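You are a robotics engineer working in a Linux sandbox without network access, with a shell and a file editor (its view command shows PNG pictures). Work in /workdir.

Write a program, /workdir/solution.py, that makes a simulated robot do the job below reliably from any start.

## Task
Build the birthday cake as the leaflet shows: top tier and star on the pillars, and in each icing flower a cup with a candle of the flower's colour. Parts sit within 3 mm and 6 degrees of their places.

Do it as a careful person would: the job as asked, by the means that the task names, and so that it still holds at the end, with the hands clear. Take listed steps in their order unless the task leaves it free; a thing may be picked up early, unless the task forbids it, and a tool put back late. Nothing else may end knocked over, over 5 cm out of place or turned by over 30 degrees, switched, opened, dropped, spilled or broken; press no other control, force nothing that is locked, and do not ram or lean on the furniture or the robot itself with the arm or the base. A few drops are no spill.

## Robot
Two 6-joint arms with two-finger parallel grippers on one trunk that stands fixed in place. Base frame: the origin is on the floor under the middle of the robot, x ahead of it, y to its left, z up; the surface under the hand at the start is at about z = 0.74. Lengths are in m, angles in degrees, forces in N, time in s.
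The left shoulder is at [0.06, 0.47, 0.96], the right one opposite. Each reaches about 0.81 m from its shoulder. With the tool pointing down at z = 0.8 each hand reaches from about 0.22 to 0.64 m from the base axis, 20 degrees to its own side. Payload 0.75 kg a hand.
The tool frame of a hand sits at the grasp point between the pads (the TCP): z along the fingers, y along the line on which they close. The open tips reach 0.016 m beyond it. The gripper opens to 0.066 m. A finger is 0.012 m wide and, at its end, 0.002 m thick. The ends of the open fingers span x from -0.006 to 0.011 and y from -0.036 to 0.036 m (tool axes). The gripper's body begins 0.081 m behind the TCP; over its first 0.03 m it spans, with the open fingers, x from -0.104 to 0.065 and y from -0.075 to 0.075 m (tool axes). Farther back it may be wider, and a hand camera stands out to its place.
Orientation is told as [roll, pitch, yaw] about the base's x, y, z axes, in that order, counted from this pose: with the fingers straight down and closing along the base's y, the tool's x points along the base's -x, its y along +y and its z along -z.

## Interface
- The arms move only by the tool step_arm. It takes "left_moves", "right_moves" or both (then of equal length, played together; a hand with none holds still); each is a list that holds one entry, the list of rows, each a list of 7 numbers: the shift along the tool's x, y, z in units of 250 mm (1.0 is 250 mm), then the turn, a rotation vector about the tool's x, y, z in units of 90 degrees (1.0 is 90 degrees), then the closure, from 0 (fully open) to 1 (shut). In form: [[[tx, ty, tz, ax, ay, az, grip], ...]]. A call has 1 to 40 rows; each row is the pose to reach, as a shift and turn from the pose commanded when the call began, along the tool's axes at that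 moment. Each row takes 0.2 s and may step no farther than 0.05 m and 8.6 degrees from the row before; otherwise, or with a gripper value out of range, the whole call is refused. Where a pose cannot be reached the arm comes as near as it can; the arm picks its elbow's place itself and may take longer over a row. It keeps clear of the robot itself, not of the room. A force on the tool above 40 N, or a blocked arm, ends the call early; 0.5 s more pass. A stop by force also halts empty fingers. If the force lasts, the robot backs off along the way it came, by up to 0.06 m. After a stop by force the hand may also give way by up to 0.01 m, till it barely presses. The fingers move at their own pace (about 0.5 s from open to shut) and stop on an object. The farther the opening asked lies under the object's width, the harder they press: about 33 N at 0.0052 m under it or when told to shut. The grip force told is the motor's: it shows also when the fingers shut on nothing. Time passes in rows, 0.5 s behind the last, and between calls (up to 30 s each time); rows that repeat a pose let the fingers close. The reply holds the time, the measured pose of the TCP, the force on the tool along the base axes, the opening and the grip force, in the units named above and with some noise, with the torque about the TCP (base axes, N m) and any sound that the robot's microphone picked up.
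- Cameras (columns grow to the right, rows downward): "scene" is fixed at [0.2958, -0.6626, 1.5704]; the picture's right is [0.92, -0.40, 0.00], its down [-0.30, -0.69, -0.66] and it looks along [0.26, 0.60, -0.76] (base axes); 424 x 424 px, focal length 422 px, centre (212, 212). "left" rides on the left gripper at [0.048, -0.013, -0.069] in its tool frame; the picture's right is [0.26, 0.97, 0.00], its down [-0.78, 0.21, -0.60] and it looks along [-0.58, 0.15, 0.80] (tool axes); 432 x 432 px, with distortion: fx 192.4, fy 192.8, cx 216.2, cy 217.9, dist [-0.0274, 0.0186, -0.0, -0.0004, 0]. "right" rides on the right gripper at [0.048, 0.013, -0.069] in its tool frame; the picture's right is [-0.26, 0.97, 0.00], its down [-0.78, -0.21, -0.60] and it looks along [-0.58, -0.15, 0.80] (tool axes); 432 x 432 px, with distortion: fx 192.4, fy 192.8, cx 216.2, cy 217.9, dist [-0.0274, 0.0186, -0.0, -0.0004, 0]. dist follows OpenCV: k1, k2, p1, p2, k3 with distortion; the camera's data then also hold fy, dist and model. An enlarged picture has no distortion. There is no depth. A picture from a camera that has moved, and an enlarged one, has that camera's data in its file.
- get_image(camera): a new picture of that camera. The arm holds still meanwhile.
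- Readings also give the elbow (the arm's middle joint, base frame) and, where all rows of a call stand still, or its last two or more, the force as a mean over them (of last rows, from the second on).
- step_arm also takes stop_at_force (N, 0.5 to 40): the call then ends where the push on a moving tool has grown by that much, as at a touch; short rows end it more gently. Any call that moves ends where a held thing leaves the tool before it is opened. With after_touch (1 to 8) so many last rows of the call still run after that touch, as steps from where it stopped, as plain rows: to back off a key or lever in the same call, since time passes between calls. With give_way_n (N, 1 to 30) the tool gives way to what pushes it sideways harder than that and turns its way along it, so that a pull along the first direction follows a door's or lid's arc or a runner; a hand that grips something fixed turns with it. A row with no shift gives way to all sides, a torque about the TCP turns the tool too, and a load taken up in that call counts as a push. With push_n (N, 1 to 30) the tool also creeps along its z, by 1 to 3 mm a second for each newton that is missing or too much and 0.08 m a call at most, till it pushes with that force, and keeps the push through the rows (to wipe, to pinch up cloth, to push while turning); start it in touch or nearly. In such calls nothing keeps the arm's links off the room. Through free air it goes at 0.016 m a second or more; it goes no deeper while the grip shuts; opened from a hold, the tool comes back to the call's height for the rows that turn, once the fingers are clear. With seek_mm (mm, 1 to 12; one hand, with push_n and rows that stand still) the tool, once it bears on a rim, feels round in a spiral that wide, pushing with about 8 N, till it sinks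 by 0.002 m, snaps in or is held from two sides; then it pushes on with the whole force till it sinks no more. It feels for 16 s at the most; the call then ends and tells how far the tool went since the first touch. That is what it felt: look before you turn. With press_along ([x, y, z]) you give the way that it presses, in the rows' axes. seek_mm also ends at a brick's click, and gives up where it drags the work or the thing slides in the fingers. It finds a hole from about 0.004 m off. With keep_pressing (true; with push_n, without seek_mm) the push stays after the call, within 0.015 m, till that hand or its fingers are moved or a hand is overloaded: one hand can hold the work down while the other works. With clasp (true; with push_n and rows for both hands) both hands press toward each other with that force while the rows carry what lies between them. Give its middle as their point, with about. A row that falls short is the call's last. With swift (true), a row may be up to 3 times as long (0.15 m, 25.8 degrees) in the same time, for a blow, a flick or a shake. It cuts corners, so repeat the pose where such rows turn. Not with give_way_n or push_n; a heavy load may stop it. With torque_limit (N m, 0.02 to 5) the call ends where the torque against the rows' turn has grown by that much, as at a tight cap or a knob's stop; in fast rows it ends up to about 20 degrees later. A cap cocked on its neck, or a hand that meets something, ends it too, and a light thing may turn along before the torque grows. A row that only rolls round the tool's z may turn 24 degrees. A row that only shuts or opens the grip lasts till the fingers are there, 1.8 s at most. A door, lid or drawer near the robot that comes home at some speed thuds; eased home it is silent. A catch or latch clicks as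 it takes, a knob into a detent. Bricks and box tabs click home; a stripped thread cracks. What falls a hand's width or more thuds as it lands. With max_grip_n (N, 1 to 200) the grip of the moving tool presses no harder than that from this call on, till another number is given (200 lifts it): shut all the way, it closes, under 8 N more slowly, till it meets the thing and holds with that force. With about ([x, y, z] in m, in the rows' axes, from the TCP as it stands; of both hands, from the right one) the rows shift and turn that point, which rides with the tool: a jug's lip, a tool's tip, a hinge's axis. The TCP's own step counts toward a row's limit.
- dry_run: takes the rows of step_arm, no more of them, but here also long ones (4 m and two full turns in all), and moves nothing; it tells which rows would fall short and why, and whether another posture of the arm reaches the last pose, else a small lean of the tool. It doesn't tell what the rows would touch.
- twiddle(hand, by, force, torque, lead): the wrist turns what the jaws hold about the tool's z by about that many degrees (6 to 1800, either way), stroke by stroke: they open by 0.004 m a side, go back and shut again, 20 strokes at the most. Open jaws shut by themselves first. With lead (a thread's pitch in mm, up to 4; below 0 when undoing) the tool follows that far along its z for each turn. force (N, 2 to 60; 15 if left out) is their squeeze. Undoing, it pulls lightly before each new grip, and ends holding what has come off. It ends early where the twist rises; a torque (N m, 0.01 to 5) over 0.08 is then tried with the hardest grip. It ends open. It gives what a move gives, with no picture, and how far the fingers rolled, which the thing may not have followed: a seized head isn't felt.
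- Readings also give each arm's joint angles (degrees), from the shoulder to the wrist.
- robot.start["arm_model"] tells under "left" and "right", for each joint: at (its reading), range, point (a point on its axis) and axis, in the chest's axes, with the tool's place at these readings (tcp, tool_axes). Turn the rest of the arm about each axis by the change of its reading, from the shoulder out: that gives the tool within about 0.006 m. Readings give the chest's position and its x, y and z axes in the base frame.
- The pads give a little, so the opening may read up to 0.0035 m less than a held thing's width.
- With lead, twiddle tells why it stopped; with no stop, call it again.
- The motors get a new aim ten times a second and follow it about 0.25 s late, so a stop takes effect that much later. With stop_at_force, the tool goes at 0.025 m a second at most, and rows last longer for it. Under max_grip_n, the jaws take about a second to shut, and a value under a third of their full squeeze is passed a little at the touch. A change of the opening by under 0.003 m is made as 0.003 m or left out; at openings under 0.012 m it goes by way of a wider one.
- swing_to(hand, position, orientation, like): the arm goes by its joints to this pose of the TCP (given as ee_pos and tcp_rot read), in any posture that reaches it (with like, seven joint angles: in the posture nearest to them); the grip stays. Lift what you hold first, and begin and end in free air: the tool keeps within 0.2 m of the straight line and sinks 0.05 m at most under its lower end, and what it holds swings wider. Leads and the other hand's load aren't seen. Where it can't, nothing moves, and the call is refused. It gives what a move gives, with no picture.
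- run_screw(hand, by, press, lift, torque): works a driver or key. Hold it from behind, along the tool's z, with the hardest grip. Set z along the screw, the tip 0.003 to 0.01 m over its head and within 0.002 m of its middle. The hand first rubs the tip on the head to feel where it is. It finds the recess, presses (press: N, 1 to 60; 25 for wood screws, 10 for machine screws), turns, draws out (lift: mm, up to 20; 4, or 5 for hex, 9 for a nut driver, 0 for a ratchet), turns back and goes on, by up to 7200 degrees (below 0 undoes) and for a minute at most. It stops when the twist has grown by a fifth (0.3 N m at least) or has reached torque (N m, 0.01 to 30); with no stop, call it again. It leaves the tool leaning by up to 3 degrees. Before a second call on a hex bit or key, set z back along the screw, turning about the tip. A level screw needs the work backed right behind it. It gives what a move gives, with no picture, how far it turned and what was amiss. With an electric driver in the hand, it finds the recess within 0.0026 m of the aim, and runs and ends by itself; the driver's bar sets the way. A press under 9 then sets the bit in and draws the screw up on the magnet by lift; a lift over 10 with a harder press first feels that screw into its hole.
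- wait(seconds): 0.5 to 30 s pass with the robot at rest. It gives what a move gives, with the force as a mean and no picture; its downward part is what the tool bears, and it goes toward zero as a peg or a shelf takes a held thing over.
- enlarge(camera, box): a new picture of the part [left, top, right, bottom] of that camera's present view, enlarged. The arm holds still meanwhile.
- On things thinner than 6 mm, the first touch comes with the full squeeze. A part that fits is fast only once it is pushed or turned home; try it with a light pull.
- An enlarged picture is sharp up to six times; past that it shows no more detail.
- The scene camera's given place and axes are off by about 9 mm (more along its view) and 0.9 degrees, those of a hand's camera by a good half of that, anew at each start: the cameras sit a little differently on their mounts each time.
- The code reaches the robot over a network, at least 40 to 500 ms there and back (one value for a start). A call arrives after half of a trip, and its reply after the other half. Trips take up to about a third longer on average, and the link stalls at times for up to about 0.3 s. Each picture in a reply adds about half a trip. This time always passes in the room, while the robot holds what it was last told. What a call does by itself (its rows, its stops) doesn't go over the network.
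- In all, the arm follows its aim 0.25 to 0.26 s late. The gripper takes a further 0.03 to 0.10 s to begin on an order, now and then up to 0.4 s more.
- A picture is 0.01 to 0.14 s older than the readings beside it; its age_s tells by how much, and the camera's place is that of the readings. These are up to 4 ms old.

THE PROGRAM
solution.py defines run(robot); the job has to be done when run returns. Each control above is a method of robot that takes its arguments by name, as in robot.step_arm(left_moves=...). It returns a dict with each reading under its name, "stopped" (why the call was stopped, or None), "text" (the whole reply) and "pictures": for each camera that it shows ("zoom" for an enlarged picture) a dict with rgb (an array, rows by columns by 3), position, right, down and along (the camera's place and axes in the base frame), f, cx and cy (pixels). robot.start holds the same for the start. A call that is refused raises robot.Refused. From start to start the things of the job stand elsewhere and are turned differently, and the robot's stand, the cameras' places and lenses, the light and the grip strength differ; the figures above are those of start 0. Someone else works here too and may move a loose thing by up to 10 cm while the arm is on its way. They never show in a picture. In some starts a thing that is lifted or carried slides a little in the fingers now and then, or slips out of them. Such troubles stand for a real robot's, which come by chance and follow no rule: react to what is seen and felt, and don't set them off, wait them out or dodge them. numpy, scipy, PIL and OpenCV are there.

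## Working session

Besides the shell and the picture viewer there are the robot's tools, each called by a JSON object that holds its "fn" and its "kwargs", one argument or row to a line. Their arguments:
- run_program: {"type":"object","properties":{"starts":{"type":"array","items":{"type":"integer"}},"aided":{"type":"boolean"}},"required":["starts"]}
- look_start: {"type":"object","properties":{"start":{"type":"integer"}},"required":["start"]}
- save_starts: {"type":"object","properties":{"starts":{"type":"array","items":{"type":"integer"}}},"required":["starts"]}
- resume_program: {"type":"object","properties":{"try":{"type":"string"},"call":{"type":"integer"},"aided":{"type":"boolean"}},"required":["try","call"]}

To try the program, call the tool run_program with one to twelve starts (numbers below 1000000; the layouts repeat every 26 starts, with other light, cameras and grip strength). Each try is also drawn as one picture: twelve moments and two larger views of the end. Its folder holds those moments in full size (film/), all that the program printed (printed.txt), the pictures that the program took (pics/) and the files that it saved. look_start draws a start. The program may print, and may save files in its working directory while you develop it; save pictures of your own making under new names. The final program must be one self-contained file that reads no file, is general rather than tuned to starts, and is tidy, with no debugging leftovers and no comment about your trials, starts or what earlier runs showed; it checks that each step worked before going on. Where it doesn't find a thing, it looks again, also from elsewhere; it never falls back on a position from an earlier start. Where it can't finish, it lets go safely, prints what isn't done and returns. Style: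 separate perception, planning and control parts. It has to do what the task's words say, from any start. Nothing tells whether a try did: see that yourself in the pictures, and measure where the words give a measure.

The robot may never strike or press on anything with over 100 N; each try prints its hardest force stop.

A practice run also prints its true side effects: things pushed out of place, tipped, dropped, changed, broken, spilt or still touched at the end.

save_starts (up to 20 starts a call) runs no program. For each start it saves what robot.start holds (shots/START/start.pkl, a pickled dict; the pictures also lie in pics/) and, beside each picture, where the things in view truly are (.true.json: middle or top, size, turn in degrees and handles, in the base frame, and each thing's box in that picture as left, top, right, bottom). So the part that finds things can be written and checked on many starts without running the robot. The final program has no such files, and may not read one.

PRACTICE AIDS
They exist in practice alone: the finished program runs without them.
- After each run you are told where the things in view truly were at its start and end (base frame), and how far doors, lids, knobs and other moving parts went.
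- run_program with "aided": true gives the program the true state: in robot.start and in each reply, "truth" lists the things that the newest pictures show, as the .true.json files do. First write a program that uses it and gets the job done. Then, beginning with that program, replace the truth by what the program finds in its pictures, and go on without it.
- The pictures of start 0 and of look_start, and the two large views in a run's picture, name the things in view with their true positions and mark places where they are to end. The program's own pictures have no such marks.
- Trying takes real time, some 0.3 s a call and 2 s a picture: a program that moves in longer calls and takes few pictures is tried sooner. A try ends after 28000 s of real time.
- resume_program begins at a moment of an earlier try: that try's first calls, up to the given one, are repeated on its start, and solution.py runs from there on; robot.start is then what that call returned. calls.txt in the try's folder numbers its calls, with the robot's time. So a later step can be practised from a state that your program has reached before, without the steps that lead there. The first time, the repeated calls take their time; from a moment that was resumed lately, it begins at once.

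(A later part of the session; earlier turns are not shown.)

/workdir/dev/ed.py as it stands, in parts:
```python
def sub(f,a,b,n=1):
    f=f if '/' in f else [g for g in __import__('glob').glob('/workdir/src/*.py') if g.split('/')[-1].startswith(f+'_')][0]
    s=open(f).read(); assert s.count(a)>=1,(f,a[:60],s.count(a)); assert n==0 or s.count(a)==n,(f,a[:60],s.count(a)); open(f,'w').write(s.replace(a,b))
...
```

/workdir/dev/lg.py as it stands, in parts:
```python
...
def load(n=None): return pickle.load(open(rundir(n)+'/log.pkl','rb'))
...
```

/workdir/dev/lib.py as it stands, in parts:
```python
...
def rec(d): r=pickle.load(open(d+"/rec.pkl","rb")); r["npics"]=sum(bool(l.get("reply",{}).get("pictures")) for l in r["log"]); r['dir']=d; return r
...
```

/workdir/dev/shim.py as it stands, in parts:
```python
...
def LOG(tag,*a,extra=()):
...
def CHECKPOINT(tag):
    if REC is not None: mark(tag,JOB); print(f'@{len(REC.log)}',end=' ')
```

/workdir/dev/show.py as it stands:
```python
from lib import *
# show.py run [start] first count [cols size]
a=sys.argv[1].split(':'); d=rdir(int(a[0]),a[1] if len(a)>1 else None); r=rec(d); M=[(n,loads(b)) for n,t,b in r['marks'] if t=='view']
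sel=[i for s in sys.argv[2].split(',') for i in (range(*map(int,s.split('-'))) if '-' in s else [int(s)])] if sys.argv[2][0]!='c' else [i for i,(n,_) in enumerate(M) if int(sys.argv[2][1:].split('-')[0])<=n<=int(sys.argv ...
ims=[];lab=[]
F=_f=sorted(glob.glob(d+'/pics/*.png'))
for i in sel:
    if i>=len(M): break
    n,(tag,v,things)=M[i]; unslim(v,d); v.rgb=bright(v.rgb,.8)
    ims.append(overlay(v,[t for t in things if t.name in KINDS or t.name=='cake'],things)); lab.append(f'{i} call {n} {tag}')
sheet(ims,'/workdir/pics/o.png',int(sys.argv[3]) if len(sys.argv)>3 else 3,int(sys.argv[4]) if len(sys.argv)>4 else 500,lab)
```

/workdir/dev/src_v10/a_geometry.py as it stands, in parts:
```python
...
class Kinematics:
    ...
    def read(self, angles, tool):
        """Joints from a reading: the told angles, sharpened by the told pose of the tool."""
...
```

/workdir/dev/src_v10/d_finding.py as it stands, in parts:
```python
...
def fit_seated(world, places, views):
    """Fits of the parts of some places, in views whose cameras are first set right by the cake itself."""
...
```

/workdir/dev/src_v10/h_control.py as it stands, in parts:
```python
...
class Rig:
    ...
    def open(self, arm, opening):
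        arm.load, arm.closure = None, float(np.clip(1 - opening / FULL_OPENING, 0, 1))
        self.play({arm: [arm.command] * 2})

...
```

```bash
cd /workdir; cat src/i_scout.py src/k_job.py
```

```text
# ======================================================================================
# The job: getting about, and looking for things
# ======================================================================================

class CakeMoved(Trouble):
    """The cake is not where it was."""


class Pilot:
    """Leads the arms through the free room."""

    def __init__(self, rig, world):
        self.rig, self.world = rig, world
        self.site = None    # the tool pose of the latest fine work
        self.zones = []     # room that the hands keep out of for the time being

    def obstacles(self, arm):
        return self.world.around() + self.world.backdrop + self.zones + arm_things(self.rig.other(arm))

    def go(self, arm, goal):
        """Goes to a posture; the other arm makes way if it has to, unless it is showing a part."""
        other = self.rig.other(arm)
        if np.abs(goal - arm.q).max() < 1 * DEG:
            return
        if other.load and goal is not arm.home:
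            return self.travel(arm, goal)
        with contextlib.suppress(NoWay):
            if room(arm, goal, arm_things(other)) > 0.01:
                return self.travel(arm, goal)
        self.travel(other, other.home)
        self.travel(arm, goal)

    def travel(self, arm, goal):
        if travel_time(goal, arm.q) > 0.05:
            self.get_clear(arm)
        self.rig.travel(arm, route(arm, goal, self.obstacles(arm)))

    def get_clear(self, arm):
        """Draws a hand slowly out of a tight spot."""
        obstacles = self.obstacles(arm)
        for q in way_out(arm, arm.q, obstacles)[1:] if room(arm, arm.q, obstacles) < 3 * MM else ():
            LOG('   clear', room(arm, arm.q, obstacles) / MM)
            self.rig.travel(arm, [q], 0.012)
            if room(arm, arm.q, obstacles) > 6 * MM:
                break

    def go_home(self, arm):
        self.go(arm, arm.home)

    def has_room_to_open(self, arm, opening):
        return opening < arm.opening + 2 * MM or room(arm, arm.q, self.obstacles(arm), opening) > 4 * MM

    def open(self, arm, opening):
        """Opens an empty hand; at home, if there is no room for that here."""
        if not self.has_room_to_open(arm, opening):
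            self.go_home(arm)
        self.rig.open(arm, opening)

    @contextlib.contextmanager
    def keeping_off(self, shape, pose=np.eye(4)):
        """Keeps the hands out of some room in which there may be things unseen."""
        self.zones.append(Thing("zone", shape, pose))
        try:
            for arm in self.rig.arms:
                if room(arm, arm.q, self.zones) < 0:
                    self.go_home(arm)
            yield
        finally:
            self.zones.pop()

    def hover(self, arm, tool, height):
        """Goes to a height over a tool pose, ready for fine work."""
        self.site = tool
        arm.guess_command()
        self.go(arm, arm.postures(shift(height * Z) @ tool))
        self.rig.resume(arm)

    def go_to_look(self, arm, postures):
        """Goes to one of the first few postures that can be reached."""
        for q in itertools.islice(postures, 0, 16, 4):
            with contextlib.suppress(NoWay):
                self.go(arm, q)
                if arm.closure == 1 and not arm.load and self.has_room_to_open(arm, FULL_OPENING):
                    self.rig.open(arm, FULL_OPENING)
                return
        raise NoWay(f"the {arm.hand} camera cannot be brought to look there")

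    def face(self, arm, target, distances):
        """Brings the camera to look steeply down at a point."""
        q, eyes = viewpoints(arm, target, distances)
        cost = travel_time(q, arm.q) + 2 * np.maximum(0, 0.8 - unit(eyes - target)[:, 2])
        self.go_to_look(arm, (q[index] for index in first_with_room(arm, q, cost, self.obstacles(arm))))

    def watch(self, arm, points, steepness, other_eyes=(), distances=(0.15, 0.19, 0.24), reserved=()):
        """Brings the camera to where points show well, and not as they do from other eyes.

        The arm stays out of the reserved room, which is given as things.
        """
        obstacles = [*self.obstacles(arm), *reserved]
        scenery = self.world.things() + arm_things(self.rig.other(arm))[:3]
        self.go_to_look(arm, good_viewpoints(arm, points, distances, steepness, obstacles, scenery, other_eyes))

    def nearest_arm(self, point):
        """The arm on the side of a point; the other one is sent out of its way."""
        arm = min(self.rig.arms, key=lambda arm: length(arm.kinematics.shoulder - point))
        self.make_way(arm, point)
        return arm

    def make_way(self, arm, point):
        if length(self.rig.other(arm).tool[:3, 3] - point) < 0.35:
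            self.go_home(self.rig.other(arm))


FIXTURE_COUNTS = {"board": 2, "leaflet": 1}
SURVEY_DISTANCES = [(0.26, 0.33), (0.21, 0.26), (0.3, 0.38), (0.18, 0.22), (0.24, 0.3), (0.2, 0.34)]


class Scout:
    """Finds the things on the table, and finds them again."""

    def __init__(self, pilot):
        self.pilot, self.rig, self.world = pilot, pilot.rig, pilot.world

    def calibrate(self):
        """Finds the cake, and learns the errors of both arms by looking at it from all sides."""
        pilot, cake, (left, right) = self.pilot, self.world.cake, self.rig.arms
        calibration = Calibration(self.rig.arms)
        for arm in self.rig.arms:
            self.rig.open(arm, FULL_OPENING)
            pilot.go_home(arm)
        for arm, wanted in ((right, 9), (left, 9), (right, 1)):
            got = 0
            for _ in range(3):
                self.search_cake(arm, calibration)
                for q in varied_viewpoints(arm, cake.pose[:3, 3], pilot.obstacles(arm), wanted - got):
                    pilot.go(arm, q)
                    view = self.rig.picture(arm, cake.pose[:3, 3], 0.11)
                    got += self.take_sighting(arm, calibration, view, cake.pose[:3, 3], 0.06)
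                if got >= 0.8 * wanted:
                    break
            else:
                raise Trouble(f"the {arm.hand} arm could not be calibrated")
            LOG('calibrated', arm.hand, got, len(calibration.cakes), np.log(arm.balance) * 100)
            pilot.go_home(arm)
        self.world.cake_home = cake.pose[:3, 3].copy()

    def search_cake(self, arm, calibration):
        world = self.world
        spots = [] if world.cake.pose is None else [world.cake.pose[:2, 3]]
        for x, y in spots + [(0.42, -0.1), (0.54, -0.08), (0.45, 0.08), (0.45, -0.28), (0.32, 0.0), (0.62, 0.1)]:
            target = np.array([x, y, CAKE_TOP])
            self.pilot.face(arm, target, (0.3, 0.36))
            if self.take_sighting(arm, calibration, self.rig.picture(arm), target, 0.25):
                world.backdrop = [Thing("backdrop", BACKDROP, shift(X * world.cake.pose[0, 3]))]
                return
        raise Trouble("the cake was not found")

    def take_sighting(self, arm, calibration, view, around, spread):
        cake = self.world.cake
        match, rough = cake_by_colour([view], around, spread)
        guess = sight_cake(view, facing_like(rough, cake.pose)) if match > 0.35 else None
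        if guess:
            earlier = sum(sighting[0] is arm for sighting in calibration.sightings)
            allowed = max(0.012, 0.05 - 0.01 * earlier)
            moved = cake.pose is None or length(guess.thing.pose[:3, 3] - cake.pose[:3, 3]) > allowed
            calibration.add(arm, view, guess, moved)
            cake.pose = calibration.solve()
        return guess is not None

    def overview(self, middle, spread, distances, count):
        """Views from above of a square of the table."""
        at_cake = length((middle - self.world.cake.pose[:3, 3])[:2]) < 0.12
        middle, views = np.r_[middle[:2], CAKE_TOP if at_cake else BOARD_TOP], []
        arm = self.pilot.nearest_arm(middle)
        self.pilot.open(arm, FULL_OPENING)
        for q in covering_viewpoints(arm, middle, spread, distances, self.pilot.obstacles(arm), count):
            with contextlib.suppress(NoWay):
                self.pilot.go(arm, q)
                views.append(self.rig.picture(arm))
        LOG('overview', *views)
        return views

    def survey(self, distances, fallen):
        """Looks over the table on both sides of the cake, and examines what may be a missing part."""
        world, views = self.world, []
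        for side in (1, -1):
            views += self.overview(world.cake.pose[:3, 3] + 0.32 * side * Y, 0.24, distances, 5)
        if len(views) < 4:
            raise NoWay("the cameras cannot be brought over the table")
        for seen in find_fixtures(views, world.cake):
            if not world.known_as(seen) and len(world.named(seen.name)) < FIXTURE_COUNTS[seen.name]:
                world.fixtures.append(seen)
        world.table_edge = world.table_edge or find_table_edge(views, world.named("board", "cake"))
        LOG('fixtures', *[f.name for f in world.fixtures[1:]], world.table_edge)
        if world.named("leaflet"):
            world.backdrop = []
        for step in sorted(world.steps, key=lambda step: -step[0].kind.shape.radius):
            if world.missing(step[0]) > 0:
                self.gather(step[0], views, (world.table_edge - 0.02, -0.75), (0.9, 0.75), fallen)

    def follow_board(self, point):
        """Finds a board again that may have been dragged, if there is one at a point."""
        for board in self.world.named("board"):
            if clearance([board], point, 0.08) < 0.06:
                views = self.overview(board.centre, 0.17, (0.26, 0.33), 4)
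                for seen in find_fixtures(views, self.world.cake, 0.5):
                    LOG('board', seen.name, difference(facing_like(seen.pose, board.pose), board.pose))
                    moved = clearance([board], apply(seen.pose, seen.shape.corners)).max() > 4 * MM
                    if moved and self.world.known_as(seen) is board:
                        self.world.move_board(board, seen.pose)

    def gather(self, place, views, low, high, fallen=False):
        """Examines what looks like a missing part for a place, till none is missing."""
        misses = 0
        for vote, point in candidates(views, self.world, place.name, place.colour, low, high, fallen):
            if self.world.missing(place) <= 0 or misses == 4:
                break
            if clearance(self.world.loose, point) > 2 * MM:
                part = self.examine(place.name, point)
                LOG('examined', place, float(vote), point / MM, part and part.colour, part is not None)
                if part:
                    self.world.loose.append(part)
                misses += part is None

    def examine(self, name, point, spread=0.012):
        """The part that close views from several sides show at a point, or None."""
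        kind, world, views = KINDS[name], self.world, []
        arm = self.pilot.nearest_arm(point)
        for steepness in (0.8, 0.7, 0.55, 0.7):
            try:
                self.pilot.watch(arm, point[None] + 5 * MM * Z, steepness, [view.eye for view in views[-2:]])
            except NoWay:
                return None
            views.append(self.rig.picture(arm, point, kind.shape.radius + spread))
            if len(views) > 1:
                guess = fit_part(name, resting_poses(world, kind, point), views[-3:], world.things(), spread)
                part = guess.thing
                LOG('  fit', guess)
                if guess.score > 0.68 and guess.seen > 70 and length((part.middle - point)[:2]) < 1.5 * spread:
                    LOG('examine', *views, extra=[part])
                    part.colour = colour_of(part, views) if name == "candle" else None
                    return part if world.has_room_for(part) else None
                if guess.score < 0.4 and guess.seen > 70:
                    break
                point = part.middle
        LOG('examine', *views, extra=[part])
        return None

    def locate_cake(self, arm):
        """Finds the cake after it has been moved by an unknown way: from well above it, then from near."""
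        with self.pilot.keeping_off(NEAR_CAKE, self.world.cake.pose):
            if not any(self.look_for_cake(arm, (0.3, 0.36), spread) for spread in (0.06, 0.14, 0.2, 0.1)):
                raise Trouble("the cake was not found")
        self.look_for_cake(arm, (0.2, 0.25), 0.01)

    def look_for_cake(self, arm, distances, spread):
        """Looks from a new side at where the cake should be, and sets its pose; returns whether it showed."""
        expected = self.world.cake.pose
        self.pilot.watch(arm, apply(expected, FLOWERS), 0.85, [arm.eye] * (spread > 0.06), distances)
        view = self.rig.picture(arm, expected[:3, 3], 0.09 + spread)
        guess = fit_cake(self.world, view, spread)
        LOG('cake', guess, difference(guess.thing.pose, expected), view)
        if found := guess.score > 0.68 and guess.seen > 60:
            self.world.move_cake(guess.thing.pose)
        return found

    def confirm(self, arm, part):
        """Checks that a loose part is still about where it was seen; corrects its pose, and returns the change."""
        view = self.rig.picture(arm, part.centre, part.shape.radius + 8 * MM)
        guess = fit_again(part, [view], self.world.around([part]))
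        LOG('confirm', guess, difference(guess.thing.pose, part.pose), view)
        if guess.seen > 20 and guess.score < 0.55:
            raise Lost(part, "is no longer where it was")
        before, part.pose = part.pose, guess.thing.pose
        if not part.kind.symmetry:
            part.pose = part.pose @ turn(Z, -yaw_of(inverse(before) @ part.pose))
        return difference(part.pose @ shift(part.kind.middle), before @ shift(part.kind.middle))

    def both_views(self, part, place):
        """What the two cameras show of a part and the place for it."""
        middle = (part.centre + self.world.seat(place)[:3, 3]) / 2
        return [self.rig.picture(arm, middle, max(0.055, part.shape.radius + 0.015)) for arm in self.rig.arms]

    def measure(self, guess, place, views):
        """Refines a guess of a part together with what bears it in its place."""
        cake = self.world.cake
        bases = [Guess(cake, (1, 1, 0.3), (0.05, 0.05, 0.5), pivot=cake.pose[:3, 3])]
        if place.support:
            bases.append(Guess(place.support.part, (1, 1, 0.5), 0.5))
        before, fitted = cake.pose, {each.thing for each in [guess] + bases}
        refine([guess] + bases, views, self.world.things() + [arm.load for arm in self.rig.arms if arm.load])
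        for part in set(self.world.seated()) - fitted:
            part.pose = cake.pose @ inverse(before) @ part.pose
        LOG('measure', *[x for g in [guess] + bases for x in (g, g.departure())], *views[-2:])
        if sum(base.seen for base in bases) > 40 and all(base.score < 0.35 for base in bases):
            raise CakeMoved("the cake is no longer where it was")

    def post_watcher(self, arm, place, other_eyes=()):
        """Brings the other camera to see a held part over its place, across the plane in which it can swing."""
        part, seat = arm.load, self.world.seat(place)
        shown = apply(seat, part.kind.watched)
        in_plane = shown.mean(0) + np.cross(arm.tool[:3, 1], Z)
        lowered = letting_go(arm, shift((seat - part.pose)[2, 3] * Z) @ arm.tool)
        self.pilot.watch(self.rig.other(arm), shown, 0.5, [arm.eye, in_plane, *other_eyes],
                         (0.17, 0.21, 0.26, 0.32), lowered)

    def measure_held(self, arm, place, thorough=False):
        """Measures a held part and its place; if thorough, from a further side where two views leave doubt."""
        part, views = arm.load, []
        for _ in range(1 + thorough):
            if views:
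                self.post_watcher(arm, place, [self.rig.other(arm).eye])
            views += self.both_views(part, place)
            part.pose = fit_held(part, arm.tool, views, self.world.things()).thing.pose
            guess = Guess(part, (2, 0.7, 2), (1.5, 4, 1.5), arm.tool[:3, :3], apply(arm.tool, PADS))
            self.measure(guess, place, views)
            LOG('slid', difference(part.pose, arm.tool @ arm.hold), 'doubt', float(guess.doubt(part.kind.tip) / MM))
            if guess.score > 0.5 and guess.doubt(part.kind.tip) < 0.33 * MM:
                break
        if guess.score < 0.4:
            raise Trouble(f"the {part.name} does not show well in the fingers")
        arm.hold = inverse(arm.tool) @ part.pose

    def measure_offered(self, giver, taker):
        """Measures a part in one hand; returns the shift to where the other arm has it."""
        part = giver.load
        views = [self.rig.picture(arm, part.centre, part.shape.radius + 0.015) for arm in (giver, taker)]
        guess, mismatch = fit_offered(part, giver.tool, *views)
        LOG('offered', guess, difference(guess.thing.pose, part.pose), mismatch / MM, *views, extra=[guess.thing])
        if guess.score < 0.6:
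            raise Trouble(f"the {part.name} does not show well in the fingers")
        part.pose, giver.hold = guess.thing.pose, inverse(giver.tool) @ guess.thing.pose
        return mismatch

    def check_seat(self, place):
        """Sees that a place's part sits as it should; if not, it counts as loose or lost."""
        part, expected = place.part, place.part.pose
        for look in range(3):
            part.pose = expected
            if look:
                self.surround(part.middle)
            guess = Guess(part, 2, 3)
            self.measure(guess, place, self.both_views(part, place))
            if guess.score > 0.45 and self.world.is_seat(place, part.pose):
                return
        self.reject(place, guess)

    def reject(self, place, guess):
        """Counts a place's part as loose, or as lost if the last fit does not show it."""
        part = place.part
        self.world.vacate(place)
        if guess.score < 0.6:
            raise Lost(part, "is not seen in its place")
        part.pose = guess.thing.pose
        self.world.loose.append(part)
        raise Trouble(f"the {place} does not sit right")

    def surround(self, point):
        """Brings both cameras to look at a point from new sides."""
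        eyes = [arm.eye for arm in self.rig.arms]
        for arm in self.rig.arms:
            with contextlib.suppress(NoWay):
                self.pilot.watch(arm, point[None], 0.6, eyes[-2:])
            eyes.append(arm.eye)

    def look_over(self, places, middle, radius):
        """Views places from four sides; returns those whose parts seem amiss, each with its fit."""
        views = []
        for _ in range(2):
            self.surround(middle)
            views += [self.rig.picture(arm, middle, radius) for arm in self.rig.arms]
        fits = zip(places, fit_seated(self.world, places, views))
        LOG('inspected', *views)
        return [(place, fit) for place, fit in fits if LOG('fit', place, fit) or fit.seen > 40
                and (fit.score < 0.6 or not self.world.is_seat(place, fit.thing.pose, 4 * MM))]

    def inspect(self):
        """Looks over the upper parts of the finished cake, and more closely at those that seem amiss."""
        upper = [place for place in self.world.places if place.part and place.name not in ("pillar", "cup")]
        for suspect, _ in self.look_over(upper, self.world.cake.pose[:3, 3] + 0.05 * Z, 0.1):
            for place, fit in self.look_over([suspect], suspect.part.middle, 0.06):
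                if fit.score > 0.7:
                    self.reject(place, fit)
                self.check_seat(place)

    def search(self, part):
        """Looks for a part that was lost: where it was last, round about, and all over the table."""
        world, point = self.world, part.middle
        place = next(place for place in world.places if place.takes(part))
        self.follow_board(point)
        if point[2] < BOARD_TOP + 0.04 and (found := self.examine(part.name, point)):
            world.loose.append(found)
        for spread, distances in ((0.13, (0.18, 0.22)), (0.25, (0.24, 0.3))):
            if world.missing(place) > 0:
                views = self.overview(point, spread, distances, 4)
                self.gather(place, views, point[:2] - 1.3 * spread, point[:2] + 1.3 * spread, True)


class Job:
    """Builds the cake move by move, and gets over setbacks."""

    STEPS, SETBACKS = 160, 45

    def __init__(self, robot):
        self.rig, self.world = Rig(robot), World()
        self.pilot = Pilot(self.rig, self.world)
        self.scout = Scout(self.pilot)
        self.handler = Handler(self.scout)
        self.setbacks, self.surveys, self.impasses = 0, 0, 0
        self.tries_with_load, self.passes = 0, 0    # since the held part was taken; passes from hand to hand
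        self.cake_in_doubt, self.inspected = False, False
        self.pusher = None    # the arm that has pushed the cake since it was last seen

    def build(self):
        for _ in range(self.STEPS):
            self.pilot.site = None
            try:
                if self.setbacks > self.SETBACKS or not self.advance():
                    return
            except (Trouble, np.linalg.LinAlgError) as trouble:
                self.note(trouble)

    def note(self, trouble):
        print(f"Setback: {trouble}.")
        LOG('SETBACK', str(trouble))
        self.setbacks += 1
        self.cake_in_doubt |= isinstance(trouble, CakeMoved)
        if self.pilot.site is not None:
            self.world.failures.append(self.pilot.site)
        if isinstance(trouble, Lost):
            self.world.lose([trouble.part])

    def advance(self):
        """Does the next thing that is due; returns False if there is none."""
        world, places = self.world, self.world.open_places()
        holder = next((arm for arm in self.rig.arms if arm.load), None)
        if world.cake_home is None:
            with self.pilot.keeping_off(LOW_THINGS):
                self.scout.calibrate()
        elif self.pusher:
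            if not self.scout.look_for_cake(self.pusher, (0.2, 0.25), 0.03):
                self.scout.locate_cake(self.pusher)
            self.pusher = None
        elif self.cake_in_doubt:
            self.follow_cake(holder)
        elif holder:
            self.carry_out(self.way_on(holder, places))
        elif world.lost:
            with self.pilot.keeping_off(LOW_THINGS):
                self.scout.search(world.lost.pop())
        elif self.surveys < 3 and any(world.missing(step[0]) > 0 for step in world.steps):
            self.survey()
        elif places and not world.parts_for(places[0]):
            self.supply(places[0])
        elif places:
            self.carry_out(self.next_move(places))
        elif not self.inspected:
            self.scout.inspect()
            self.inspected = True
        elif not world.cake_is_home():
            self.carry_out(self.plan(lambda planner: planner.push(world.cake_home, 0.09)))
        else:
            return False
        return True

    def survey(self):
        """Looks over the table for the parts that are not known, each time from elsewhere."""
        self.surveys += 1
        with self.pilot.keeping_off(LOW_THINGS):
            self.scout.survey(SURVEY_DISTANCES[self.surveys - 1], fallen=self.surveys > 1)
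        CHECKPOINT('surveyed')

    def supply(self, place):
        """Seeks a part for a place; in the end, gives the place up."""
        if self.surveys < len(SURVEY_DISTANCES) and self.world.missing(place) > 0:
            self.survey()
        else:
            self.world.give_up(place)

    def next_move(self, places):
        """The next move for the places. Where there is none, their parts are looked at anew before one is given up."""
        try:
            return self.plan(lambda planner: planner.next_move(places))
        except Trouble:
            self.impasses += 1
            self.world.failures = []
            if self.impasses % 3:
                self.world.lose(self.world.parts_for(places[0]))
            else:
                self.world.give_up(places[0])
            raise

    def plan(self, question):
        return easiest(self.rig.arms, self.world, question)

    def way_on(self, arm, places):
        """What to do with a part in a hand: put it in, pass it on, fetch the cake nearer, or lay it down."""
        part = arm.load
        places = [place for place in places if place.takes(part)]
        questions = [lambda planner: (planner.onward(arm, places)
                                      or planner.patience >= self.passes and planner.handover(places, part)),
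                     Planner.fetch_cake,
                     lambda planner: part.kind.rolls and planner.handover([], part)]
        self.tries_with_load += 1
        for question in questions if places and self.tries_with_load < (9 if part.kind.rolls else 5) else ():
            with contextlib.suppress(Trouble):
                return self.plan(question)
        return self.plan(lambda planner: planner.setting_down(arm))

    def carry_out(self, move):
        CHECKPOINT('move')
        if isinstance(move, Push):
            LOG('PUSH', move.arm.hand, move.way / MM)
            self.pusher = move.arm
            return self.handler.push(move)
        LOG('TRANSFER', move.arm.hand, move.part.name, move.part.centre / MM, move.place or ('HAND' if move.sequel else 'LAY'), move.goal[:3, 3] / MM, float(move.cost), (move.part.kind.grips + move.part.kind.other_grips).index(move.grip))
        if not move.arm.load:
            self.tries_with_load, self.passes = 0 if move.sequel else 1, 0
            self.handler.take(move)
        if move.place:
            self.handler.put(move)
        elif move.sequel:
            self.handler.hand_over(move)
            self.passes += 1
        else:
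            self.handler.lay(move)

    def follow_cake(self, holder):
        """Finds the cake again; a long way that someone else has moved it is not to be undone."""
        world, before = self.world, self.world.cake.pose[:3, 3].copy()
        self.scout.locate_cake(self.rig.other(holder) if holder else self.pilot.nearest_arm(before))
        self.cake_in_doubt = False
        if length(way := world.cake.pose[:3, 3] - before) > 0.04:
            world.cake_home = world.cake_home + way

    def finish(self):
        """Lays down what is still held, takes the hands clear, and tells what is not done."""
        for arm in self.rig.arms:
            with contextlib.suppress(Trouble):
                if arm.load:
                    self.handler.lay(self.plan(lambda planner: planner.setting_down(arm)))
            with contextlib.suppress(Trouble):
                self.pilot.go_home(arm)
        undone = [str(place) for place in self.world.places if not place.part]
        undone += ["looking the cake over"] * (not self.inspected)
        undone += ["setting the cake back"] * (self.world.cake_home is not None and not self.world.cake_is_home())
        print(f"Not done: {', '.join(undone)}." if undone else "The cake is built.")


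def run(robot):
    job = Job(robot)
    job.build()
    job.finish()
```

```bash
cd /workdir; grep -n "PUSH\|FINGERTIP" src/*.py; sed -n '/    def push(/,/^def easiest/p' src/g_moves.py; cat dev/x14.py; cat dev/res.sh; cat dev/lg.sh; cat dev/sb.sh
```

```text
src/g_moves.py:149:FINGERTIP = np.array([PAD_X, 0, 16 * MM])
src/g_moves.py:150:PUSH_GAP, PUSH_RISE = 0.01, 0.03          # the fingers come down and go up this far from the foil
src/g_moves.py:402:        tools = shift(touch) @ tool_attitude(bearing(way) + veer, tilt, spin) @ shift(-FINGERTIP)
src/g_moves.py:403:        back, up, none = -PUSH_GAP * ahead, PUSH_RISE * Z, np.zeros(3)
src/j_handling.py:154:        back, gone = shift(-PUSH_GAP * ahead), 0.0
src/j_handling.py:157:        self.pilot.hover(arm, back @ push.tool, PUSH_RISE)
src/j_handling.py:158:        if rig.approach(arm, FINGERTIP, back @ push.tool) < 3 * MM:
src/j_handling.py:159:            gone = rig.shove(arm, FINGERTIP, push.tool, push.way)
src/j_handling.py:162:        rig.lift(arm, PUSH_RISE)
src/k_job.py:117:            LOG('PUSH', move.arm.hand, move.way / MM)
    def push(self, target, longest):
        """The push that brings the cake nearest to a point, or None."""
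        here, others = self.world.cake.pose[:3, 3] * [1, 1, 0], self.world.fixtures + self.world.loose
        distances = np.arange(0, longest + MM, 0.01)
        ways = apply(turn(Z, np.arange(0, 360, 10) * DEG), np.outer(distances, X))
        rims = (here + ways)[:, :, None] + circle(FOIL_RADIUS, (TABLE_Z + 6 * MM) * Z)
        spare = clearance(others, rims).min(2)
        if not self.slack:    # leave room for the fingers to push it away from a board again
            spare = np.minimum(spare, clearance(self.world.named("board"), rims, 0.06).min(2) - 0.03)
        free = np.minimum.accumulate(spare >= np.minimum(spare[:, :1] - 0.5 * MM, 4 * MM + 0.1 * distances), 1)
        free &= (here + ways)[..., 0] > min(here[0], self.nearest) - 5 * MM
        gains = free * (length(target[:2] - here[:2]) - length(target[:2] - (here + ways)[..., :2]))
        for heading in np.argsort(-gains.max(1))[:(gains.max(1) > 4 * MM).sum()]:
            way = ways[heading, gains[heading].argmax()]
            offers = [(stations.cost[index], Push(stations.arm, stations.paths[index][0], way))
                      for stations in (self.pushing(arm, way) for arm in self.arms if not arm.load)
                      if (index := stations.best(self.limit))]
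            if offers:
                return min(offers, key=lambda offer: offer[0])[1]
        return None

    def pushing(self, arm, way):
        """Stations at which the shut fingertips push the cake's foil along a way."""
        cake, ahead = self.world.cake.pose, unit(way)
        veer, tilt, spin = combinations(
            np.arange(-75, 76, 15) * DEG, np.arange(25, 61, 5) * DEG, np.arange(4) * 90 * DEG)
        touch = cake[:3, 3] * [1, 1, 0] - ahead * (FOIL_RADIUS + 2 * MM) + (TABLE_Z + 6 * MM) * Z
        tools = shift(touch) @ tool_attitude(bearing(way) + veer, tilt, spin) @ shift(-FINGERTIP)
        back, up, none = -PUSH_GAP * ahead, PUSH_RISE * Z, np.zeros(3)
        offsets, scenes = [], []
        for moved, aside in ((none, none), (way / 2, none), (way, none), (none, back), (none, back + up), (way, back + up)):
            offsets.append(moved + aside)
            scenes.append([Thing("icing", ICING, thing.pose) if thing.name == "cake" and not aside.any() else thing
                           for thing in self.world.around(cake=shift(moved) @ cake)])
        stations = Stations(arm, shift(np.array(offsets)) @ tools[:, None], scenes, 1 * MM)
        stations.cost = np.nan_to_num(awkwardness(stations.q).max(-1), nan=np.inf, posinf=np.inf) + 0.2 * veer ** 2
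        return self.wary(stations)


def easiest(arms, world, question):
RUN,CALL='051_start177',1303
def touch(job,arm,tool):
    rig=job.rig; job.pilot.go_home(rig.other(arm)); rig.shut(arm); job.pilot.hover(arm,tool,PUSH_RISE)
    rig.approach(arm,FINGERTIP,shift(4*MM*Z)@tool); print(); print('#',arm.hand,len(REC.log),(arm.q/DEG).round())
    goal=apply(tool,FINGERTIP); base=[]
    for n in range(16):
        here=rig.creep(arm,FINGERTIP,goal,-1.5*MM*Z); F=REC.log[-1]['reply'][arm.hand+'_force']
        print(f'{(here[2]-TABLE_Z)/MM:.1f}/{F[2]:.0f}/{-arm.held_down/MM:.1f}',end='  '); base.append(F[2])
        if F[2]>min(base)+13 or here[2]<TABLE_Z-8*MM: break
    print()
    rig.ease(arm,shift(4*MM*Z)@tool); rig.lift(arm,PUSH_RISE)
def main(robot):
    r=pickle.load(open(f'/workdir/runs/{RUN}/rec.pkl','rb')); job=loads([m for m in r['marks'] if m[1] in('move','surveyed') and m[0]==CALL][-1][2]); job.rig.robot=robot; setjob(job)
    for a in job.rig.arms: print(a.hand,a.kinematics.errors[:6]/DEG,a.kinematics.errors[6:9]/MM,a.kinematics.errors[9:12]/DEG,a.kinematics.errors[12:15]/MM,a.kinematics.errors[15:]/DEG)
    push=job.next_move(job.world.open_places()); print(push.way,job.world.cake.pose[:3,3],[t['centre'] for t in REC.truth if 'iced' in t['name']])
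    touch(job,push.arm,shift(-PUSH_GAP*unit(push.way))@push.tool)
    for arm in job.rig.arms:
        for h in range(0,360,60):
            way=apply(turn(Z,h*DEG),0.01*X); st=Planner(job.rig.arms,job.world,1).pushing(arm,way); i=st.best(3.5)
            if i:
                print('way',h,end=' ')
                try: touch(job,arm,shift(-PUSH_GAP*unit(way))@st.paths[i][0])
                except Trouble as e: print(e)
run=dev(main)
#!/bin/bash
cd /workdir/dev; (echo "RUN,CALL,NSTEPS='$1',$2,$3"; cat xr.py) > x0.py; ./build.sh x0.py
#!/bin/bash
# lg.sh RUN START FIRST LAST [d]  : log lines between two calls; with d also the feed steps
python3 - "$@" <<'P'
import sys,re
run,start,a,b=sys.argv[1],sys.argv[2],int(sys.argv[3]),int(sys.argv[4])
for l in open(f'/workdir/runs/{int(run):03d}_start{start}/full.txt'):
    if l.startswith(('Setback','   !')): continue
    s=re.sub(r'(d: [^;]*; [0-9.e-]* |c: [^;]*; )','',l) if len(sys.argv)<6 else l
    m=re.search(r'(\d+) [a-zA-Z]',re.sub(r'^(@\d+ |[a-z]: [^;]*; ([0-9.e-]* (?=\d+ |[a-z]:))?|f: \[[^]]*\] )*','',l))
    if m and a<=int(m[1])<=b: print(re.sub(r'-0\.0\b','0',s).replace('0.0 ','0 ').replace('0.0;','0;')[:420].rstrip())
P
#!/bin/bash
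# setbacks of a run batch, grouped
for d in /workdir/runs/$1_start${2:-*}; do echo "== ${d##*start}: $(grep -a SETBACK $d/full.txt | sed 's/.*[^0-9]\([0-9]*\) SETBACK/\1/; s/ SETBACK//; s/\(.\{70\}\).*/\1/' | awk '{n=$1; $1=""; if($0==p){c++} else {if(p!="")printf "%s%s%s;", f,p,(c>1?" x"c:""); p=$0;f=n;c=1}} END{printf "%s%s%s", f,p,(c>1?" x"c:"")}')"; done
```

```bash
cd /workdir; cat dev/ed.py; cat > dev/final.py <<'E'
"""builds the final file: src without LOG / CHECKPOINT statements"""
import ast,glob,sys,re
src=''.join(open(f).read() for f in sorted(glob.glob('/workdir/src/[a-z]_*.py')))
tree=ast.parse(src); drop=set()
def islog(n): return isinstance(n,ast.Expr) and isinstance(n.value,ast.Call) and getattr(n.value.func,'id','') in('LOG','CHECKPOINT')
for n in ast.walk(tree):
    if islog(n): drop|=set(range(n.lineno,n.end_lineno+1))
    if isinstance(n,(ast.For,ast.If)) and all(islog(b) for b in n.body) and not n.orelse: drop|=set(range(n.lineno,n.end_lineno+1))
out=''.join(l for i,l in enumerate(src.splitlines(True),1) if i not in drop)
tree=ast.parse(out)
assert 'LOG' not in out and 'CHECKPOINT' not in out, [l for l in out.split('\n') if 'LOG' in l or 'CHECKPOINT' in l]
# unused names
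import collections
names=collections.Counter(re.findall(r'[A-Za-z_][A-Za-z_0-9]*',out))
for n in ast.walk(tree):
    if isinstance(n,(ast.FunctionDef,ast.ClassDef)) and names[n.name]<2 and not n.name.startswith('__') and n.name!='run': print('unused def',n.name)
    if isinstance(n,ast.FunctionDef):
        st={m.id for m in ast.walk(n) if isinstance(m,ast.Name) and isinstance(m.ctx,ast.Store)}|{a.arg for a in n.args.args}
        ld={m.id for m in ast.walk(n) if isinstance(m,ast.Name) and isinstance(m.ctx,ast.Load)}
        u=st-ld-{'_','self'}
        if u: print('unused local',n.name,u)
for n in tree.body:
    if isinstance(n,ast.Assign):
        for m in ast.walk(n):
            if isinstance(m,ast.Name) and isinstance(m.ctx,ast.Store) and names[m.id]<2: print('unused const',m.id)
    if isinstance(n,(ast.Import,ast.ImportFrom)):
        for a in n.names:
            if names[a.asname or a.name]<2: print('unused import',a.name)
stored={m.attr for m in ast.walk(tree) if isinstance(m,ast.Attribute) and isinstance(m.ctx,ast.Store)}
loaded={m.attr for m in ast.walk(tree) if isinstance(m,ast.Attribute) and isinstance(m.ctx,ast.Load)}
print('attrs never read',stored-loaded)
# undefined names
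import builtins
defined=set(dir(builtins))|{m.id for m in ast.walk(tree) if isinstance(m,ast.Name) and isinstance(m.ctx,ast.Store)}|{m.name for m in ast.walk(tree) if isinstance(m,(ast.FunctionDef,ast.ClassDef,ast.ExceptHandler))}|{m.arg for m in ast.walk(tree) if isinstance(m,ast.arg)}|{a.asname or a.name for n in tree.body if isinstance(n,(ast.Import,ast.ImportFrom)) for a in n.names}
print('undefined',{m.id for m in ast.walk(tree) if isinstance(m,ast.Name)}-defined)
print('long lines',[i for i,l in enumerate(out.split('\n'),1) if len(l)>120], 'lines',out.count('\n'))
open(sys.argv[1] if len(sys.argv)>1 else '/workdir/dev/final_out.py','w').write(out)
E
cat > dev/e48.py <<'E'
from ed import *
sub('i','''        fits = zip(places, fit_seated(self.world, places, views))
        LOG('inspected', *views)
        return [(place, fit) for place, fit in fits if LOG('fit', place, fit) or fit.seen > 40
''','''        fits = list(zip(places, fit_seated(self.world, places, views)))
        LOG('inspected', *views, *[x for fit in fits for x in fit])
        return [(place, fit) for place, fit in fits if fit.seen > 40
''')
E
cd dev; python3 e48.py; python3 final.py; cat /workdir/runs/052*/full.txt | head -60
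```

```text
def sub(f,a,b,n=1):
    f=f if '/' in f else [g for g in __import__('glob').glob('/workdir/src/*.py') if g.split('/')[-1].startswith(f+'_')][0]
    s=open(f).read(); assert s.count(a)>=1,(f,a[:60],s.count(a)); assert n==0 or s.count(a)==n,(f,a[:60],s.count(a)); open(f,'w').write(s.replace(a,b))
def between(f,a,z,b):
    f=[g for g in __import__('glob').glob('/workdir/src/*.py') if g.split('/')[-1].startswith(f+'_')][0]
    s=open(f).read(); assert s.count(a)==1,(a,s.count(a)); i=s.index(a); j=s.index(z,i+len(a)) if z else len(s); open(f,'w').write(s[:i]+b+s[j:])
unused local outlines {'eye'}
unused local gather {'vote'}
unused const FOIL_TOP
attrs never read set()
undefined set()
long lines [1696, 1962] lines 2976
left [ 0.557  0.439 -0.08  -2.926 -2.023  4.341] [0.012 0.897 0.981] [-0.136 -0.294  0.022] [-0.625 -2.509  2.719] [-0.263 -0.205  0.199]
right [-0.668  0.107  0.347  0.837 -1.24  -1.149] [-0.007 -0.902 -4.524] [ 0.044 -0.189 -0.027] [  4.09    0.887 -19.545] [ 0.076 -0.191 -0.322]
[0.   0.06 0.  ] [ 0.409 -0.081  0.82 ] [[0.405, -0.078, 0.78]]
d: 0.7 0.3 5.6; 0 d: 0.6 0.8 3.3; 0 d: -0.9 0.3 -0.3; 0 
# right 9 [ 28.  32. 109.  40.  36.  -5.]
9.6/4/1.5  7.8/5/1.2  6.3/5/1.1  4.2/6/0.1  2.9/3/0.4  0.7/5/0.6  -1.1/5/1.0  -2.8/5/0.0  -4.1/5/-0.0  -4.9/7/1.3  -4.9/10/2.6  -5.0/12/3.9  -5.0/12/5.3  -5.0/16/6.6  
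way 0 d: -0.4 -2.1 6.3; 0 d: -0.1 -0.6 2.6; 0 d: -0.1 1.0 -0.9; 0 
# left 35 [-76.  49.  78.  49.  36. -85.]
7.5/5/0.4  5.3/6/-0.1  3.7/5/-0.1  2.9/8/0.5  2.9/8/1.5  2.9/8/1.9  2.8/9/2.8  2.9/8/2.3  2.9/9/4.4  3.0/8/5.8  3.0/10/7.3  3.0/10/8.4  3.0/11/9.4  2.9/11/9.7  3.1/10/10.9  3.1/10/12.3  
way 240 c: 2.2; d: -0.3 0.7 6.7; 0 d: -0.4 1.2 1.3; 0 d: -0.3 0.3 0.7; 0.46 d: 0.0 -0.6 0.1; 0.38 
# left 65 [-39.  59.  56. -31.  58. -11.]
8.0/4/-0.0  6.1/5/-0.0  5.2/3/0.2  2.9/4/-0.2  1.3/4/-0.2  0.5/8/0.4  0.4/8/1.9  0.3/11/3.1  0.3/12/4.0  0.4/13/5.0  0.3/13/6.0  0.4/14/7.6  0.4/15/8.8  0.5/14/10.1  0.5/17/11.6  
way 300 d: 0.1 1.2 5.9; 0 d: 0.3 0.8 1.9; 0 d: 0.6 0.3 -0.5; 0 
# left 92 [-44.  44.  92. -58.  42.  14.]
7.8/4/-0.3  5.6/5/0.2  4.6/5/0.9  3.3/5/0.1  0.8/6/-0.5  0.8/7/1.1  0.8/10/2.0  0.8/10/3.2  0.8/10/4.3  0.7/10/5.3  0.8/13/6.9  0.8/10/7.8  0.9/10/9.2  0.9/11/10.4  0.9/12/11.6  0.9/14/13.0  
way 0 d: -0.6 0.0 4.5; 0 d: 0.0 -0.2 1.5; 0 d: 0.4 0.1 1.0; 0.87 d: -0.3 0.0 0.0; 0.60 
# right 121 [ 75.  51.  76. -36.  79.  46.]
8.5/6/-0.1  6.8/6/-0.1  5.3/3/0.3  3.9/5/0.6  1.9/4/0.3  0.7/5/0.6  -0.9/6/0.0  -2.2/5/0.3  -3.6/6/0.5  -4.3/8/0.9  -4.4/6/1.5  -4.4/8/2.4  -4.4/12/4.4  -4.4/11/4.8  -4.3/12/6.4  -4.4/15/7.8  
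way 60 d: 0.6 0.7 6.2; 0 d: 0.9 0.5 3.6; 0 d: 0.5 -0.3 0.9; 0 d: 0.3 -0.7 -0.4; 0 
# right 151 [ 30.  29. 123.  74.  33. -37.]
6.7/6/0.3  5.6/6/1.1  4.6/7/1.4  2.3/5/1.0  0.3/5/1.2  -1.4/6/1.0  -2.9/6/0.8  -4.5/5/1.4  -4.6/13/2.8  -4.7/15/4.4  -4.7/20/5.7  
way 120 d: -1.4 -0.3 5.3; 0 d: -1.5 -0.1 2.0; 0 d: -0.6 -0.4 -0.2; 0 
# right 175 [ 24.  47.  79.  33.  63. -25.]
8.0/6/0.3  5.8/6/-0.0  3.2/5/0.0  0.5/1/0.3  -1.8/3/-0.0  -2.6/5/0.8  -4.4/5/0.4  -4.8/8/1.5  -4.9/6/1.3  -4.8/9/1.0  -4.8/10/2.4  -4.9/13/3.9  -4.9/13/5.3  -4.8/16/6.8  
way 300 d: 0.3 1.5 5.3; 0 d: 0.9 1.9 4.1; 1.07 d: 0.5 0.7 1.9; 0.24 d: -0.1 0.5 0.1; 0 
# right 203 [ 72.  58.  58. -39.  67.  15.]
8.1/4/1.3  8.4/5/-0.0  8.3/4/2.8  4.0/2/0.4  4.4/6/0.0  2.8/5/0.7  0.4/6/-0.0  -1.7/7/-0.3  -3.6/6/-0.6  -4.1/6/0.2  -4.5/2/2.2  -4.5/4/2.0  -4.5/2/1.9  -4.5/5/3.3  -4.5/6/3.4  -4.5/7/4.1  
```

```bash
cd /workdir; dev/lg.sh 51 181 670 760; grep -a -n "^   !" runs/051_start181/full.txt | head; grep -a -o "   ! .*" runs/051_start181/full.txt | cut -c1-400 | head -5
```

```text
671 measure [0.93/247] 0.1 0.5 -0.8 / -0.1 -0.3 1.5; [0.92/125] 0 0.1 -0.1 / 0 0 0;
671 sits 0.1 0.4 -0.7; 0.27 0
@671 671 PUSH right -20.5 56.4 0;
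@700 700 TRANSFER left cup 599.8 153.5 746.6; HAND 405.6 -14.0 1021.4; 2.55 3
705 confirm [0.90/152] 0.5 0.5 -0.4 / -0.1 0 0.1;
713 gripped cup -0.2 0.1 -1.3 / 0.4 0.6 0.3; 0.0133
u: -1.7 1.9 -0.1; 0 u: -0.2 0.9 1.1; 1.60 u: 1.3 -1.3 6.5; 2.04 u: -1.4 0.6 8.6; -0.16    ! 718 step_arm stopped in row 2 (left hand): the force on the tool passed its limit at 40 N (the readings are from after the stop); the commanded pose is now the measured one ["left joints allow a turn about the tool's z of: [220.0, -130.0]", 'stops so far: 1, the hardest at 40 N', 'stopped in row 2 (left hand): the force on the
718 SETBACK the arm was stopped: stopped in row 2 (left hand): the force on the tool passed its limit at 40 N (the readings are from after the stop); the commanded pose is now the measured one
@718 718 TRANSFER left cup 598.4 156.2 755.9; HAND 406.3 -12.9 1021.6; 1.07 3
728 offered [0.85/271] -0.9 -1.0 2.3 / -4.2 5.9 12.3; -0.1 0.4 0.8;
728 meet 0.9 1.3 -2.6 / 2.1 1.5 -0.5; 1.64
736 gripped cup 1.8 -0.4 -2.1 / -0.4 -0.1 -0.1; 0.0156
@739 739 TRANSFER right cup 405.0 -13.0 1021.0; cup 472.1 -42.6 822.1; 0.70 0
745 measure [0.75/287] 0 0.1 0.1 / 0 -0.1 0; [0.91/146] 0.1 -0.4 -0.2 / 0 0 -0.1;
745 slid 0.4 2.5 -6.6 / 4.0 -2.9 0; doubt 0.10
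749 measure [0.76/295] 0 0.1 0.1 / 0 0 0; [0.90/134] 0 0.2 0 / 0 0 0;
749 slid -0.2 0.3 -0.4 / 0.1 -0.3 0.1; doubt 0.10
749 aligned -0.8 0.1 -1.5 / -0.2 -0.3 -0.1;
757 in -0.87 0.1 0.5 -0.9 / -0.2 -0.1 -0.3;
   ! 718 step_arm stopped in row 2 (left hand): the force on the tool passed its limit at 40 N (the readings are from after the stop); the commanded pose is now the measured one ["left joints allow a turn about the tool's z of: [220.0, -130.0]", 'stops so far: 1, the hardest at 40 N', 'stopped in row 2 (left hand): the force on the tool passed its limit at 40 N (the readings are from after the sto
```

```bash
cd /workdir; cat dev/t56.py; python3 - <<'E'
import pickle,numpy as np
np.set_printoptions(precision=4,suppress=True,linewidth=200)
r=pickle.load(open('runs/051_start181/rec.pkl','rb'))
for i in range(708,722):
    l=r['log'][i]; p=l['reply']
    if 'left_ee_pos' in p: print(i+1,l['name'],p['left_ee_pos'],p['left_tcp_rot'],p['left_force'],p['left_joint angles'],p['left_opening'],np.array(l['args'].get('left_moves',[[[0]*7]]))[0,-1,:3]*250)
E
python3 dev/show.py 51:181 c690-730 4 300 2>&1 | tail -3
```

```text
from lib import *
# t56.py run start first last hand name
run,start,a,b,h,name=sys.argv[1:7]
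r=rec(rdir(int(run),start))
for i in range(int(a),int(b)+1):
    l=r['log'][i-1]; p=l.get('reply',{})
    if 'left_ee_pos' in p:
        C=[(np.round(t['centre'],4).tolist(),t['tilt'],t['yaw']) for t in p.get('truth',[]) or [] if name in t['name']]
        C=sorted(C,key=lambda c:length(np.subtract(c[0],p[h+'_ee_pos'])))[:1]
        M=l['args'].get(h+'_moves',[[[0]*7]])[0]
        print(i,l['name'][:4],len(M),p[h+'_ee_pos'],p[h+'_tcp_rot'],np.delete(p[h+'_joint angles'],2).tolist(),p[h+'_opening'],p[h+'_force'],*C,(p['stopped'] or '')[:60])
    else: print(i,l['name'],l['args'].get('camera'))
709 step_arm [0.6016, 0.1514, 0.772] [-2.6, -11.6, 11.1] [-29.4, 20.2, 2.9] [32.4, 66.3, 0.0, 35.0, -6.4, 68.6, 45.0] 0.0228 [-2.6715 -2.8191 -2.1452]
710 step_arm [0.6015, 0.1514, 0.7697] [-2.5, -11.5, 11.1] [-29.4, 19.2, 3.1] [32.4, 66.6, 0.0, 34.8, -6.4, 68.7, 45.0] 0.0228 [ 0.0682 -0.6804  2.0734]
711 step_arm [0.6019, 0.1505, 0.7679] [-2.6, -11.5, 11.0] [-28.3, 19.1, 3.2] [32.4, 67.0, 0.0, 34.3, -6.4, 68.7, 45.0] 0.0228 [ 0.1304 -0.0495  2.1631]
712 step_arm [0.6012, 0.1509, 0.7645] [-2.6, -11.5, 11.0] [12.1, -8.5, 2.5] [32.4, 67.0, 0.0, 35.1, -6.4, 67.9, 45.0] 0.0228 [-0.016   3.2141  1.9913]
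713 step_arm [0.6014, 0.1515, 0.7641] [-2.7, -11.4, 11.0] [2.2, -2.4, 2.1] [32.3, 67.0, 0.0, 35.1, -6.3, 67.9, 44.8] 0.0133 [0. 0. 0.]
714 step_arm [0.5996, 0.1534, 0.764] [-2.2, -11.1, 11.0] [-3.6, 0.9, -6.5] [32.3, 66.7, 0.0, 35.6, -6.3, 68.2, 44.8] 0.0133 [ -7.9865  -4.2033 -22.307 ]
715 step_arm [0.6012, 0.1524, 0.7652] [-2.6, -11.4, 10.8] [0.3, -1.7, -6.4] [32.3, 66.7, 0.0, 35.5, -6.2, 67.8, 44.6] 0.0133 [-3.2915 -5.372  -4.0094]
716 step_arm [0.6028, 0.1502, 0.7706] [-3.0, -11.5, 10.9] [-4.2, 4.3, -7.7] [32.3, 66.7, 0.0, 34.4, -6.1, 68.6, 44.6] 0.0133 [-0.9362 -1.3275 -5.1925]
717 step_arm [0.6, 0.1521, 0.7727] [-2.7, -11.2, 10.8] [30.2, -18.9, -7.8] [32.3, 65.6, 0.0, 36.1, -6.1, 68.3, 44.6] 0.0133 [4.2165 4.9252 0.5273]
718 step_arm [0.5996, 0.1533, 0.7737] [-2.4, -11.3, 11.0] [8.1, -5.3, -0.1] [32.3, 65.4, 0.0, 36.5, -6.4, 68.4, 44.8] 0.0133 [ 7.5819  4.5374 19.3844]
719 step_arm [0.5996, 0.1533, 0.7736] [-2.4, -11.3, 11.0] [8.2, -6.2, 0.2] [32.3, 65.4, 0.0, 36.5, -6.4, 68.4, 44.8] 0.0133 [0 0 0]
720 swing_to [0.5996, 0.1537, 0.7736] [-2.4, -11.3, 10.9] [-14.7, 9.1, -1.1] [32.3, 65.4, 0.0, 36.4, -6.4, 68.5, 44.7] 0.0133 [0 0 0]
721 step_arm [0.6035, 0.1536, 0.7781] [-2.4, -11.2, 10.9] [-30.4, 17.8, 2.6] [32.0, 66.6, 0.0, 33.2, -6.1, 70.5, 44.2] 0.0133 [-2.0168  2.284   7.6194]
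722 step_arm [0.6122, 0.1603, 0.7855] [-2.4, -11.2, 10.9] [-29.7, 18.8, 1.8] [31.0, 68.0, 0.0, 28.8, -5.8, 73.3, 42.9] 0.0133 [-10.382    4.8008  -6.1797]
```

```bash
cd /workdir; ls runs | sed 's/_.*//' | uniq -c | tail -16 | tr '\n' ';'; for b in 044 045 046 047 048 049 050 051; do dev/sb.sh $b 2>/dev/null | cut -c1-420; done
```

```text
      1 034;      1 035;      1 036;      1 037;      1 038;      1 039;     12 040;      1 041;     12 045;     12 046;      1 047;      1 048;      1 049;      1 050;     12 051;      1 052;== *: 
== 104: 716 the cake could not be pushed x3
== 111: 690 the cake could not be pushed;916 the cup did not go in
== 112: 682 the cake could not be pushed x4
== 113: 523 a cup could not be taken;618 the cake could not be pushed x2;1263 a candle sticks in its hole
== 116: 279 the pillar did not go in;801 the cake could not be pushed
== 126: 982 a star has shifted x2;1239 the blue candle did not go in
== 20: 1195 the right camera cannot be brought to look there x3
== 2013: 
== 2019: 845 the plate did not go in x4;959 a plate is not seen in its place;1600 a candle is not seen in its place
== 2046: 758 a cup could not be taken
== 2057: 1186 the blue candle did not go in
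== 72: 1477 the cake could not be pushed
== 131: 477 the cup did not go in;1288 the yellow candle did not go in
== 132: 764 the cup could not be handed over
== 135: 536 a cup is no longer where it was;709 a cup is not seen in its place
== 136: 514 a cup is no longer where it was
== 140: 
== 143: 399 a cup slipped out of the fingers;469 the cup did not go in;574 a cup slipped out of the fingers;729 a cup has shifted;734 a cup is no longer where it was;785 a cup sticks in its hole;801 a cup could not be taken;823 the arm was stopped: stopped in row 2 (left hand): the held thing;831 a cup is no longer where it was;1000 the cake could not be pushed;1074 a cup has shifted;1087 a cup could not be taken x6;
== 144: 587 no move was found that has room;641 a cup could not be taken;676 the arm was stopped: stopped in row 2 (right hand): the force on t;689 a cup could not be taken x5;874 the arm was stopped: stopped in row 6 (left hand): the force on th;879 a cup slipped out of the fingers;1040 no move was found that has room x36
== 145: 
== 146: 
== 149: 969 the pink candle did not go in x2
== 2019: 475 a cup has shifted;850 the cup did not go in
== 72: 209 the pillar did not go in;962 a tier is no longer where it was;1260 the right camera cannot be brought to look there x3
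== 143: 8 a cup is no longer where it was;58 the cup did not go in
== 131: if self.setbacks > self.SETBACKS or not self.advance():
== 131: 24 a plate slipped (test);24 the right camera cannot be brought over the table x2
== 131: 23 a plate slipped (test);146 a star slipped (test)
== 158: 748 a plate is no longer where it was
== 162: 489 a cup is no longer where it was;1346 the pink candle does not sit right
== 166: 733 the cup could not be brought over its place
== 167: 
== 169: 718 the cake could not be pushed;781 a cup could not be taken
== 170: 
== 174: 194 a pillar could not be taken
== 176: 1133 the right camera cannot be brought to look there x3
== 177: 775 a plate is no longer where it was;1280 a candle is not seen in its place;1345 the cake was not found x44
== 178: 854 the cake is no longer where it was x2
== 180: 
== 181: 718 the arm was stopped: stopped in row 2 (left hand): the force on th
```

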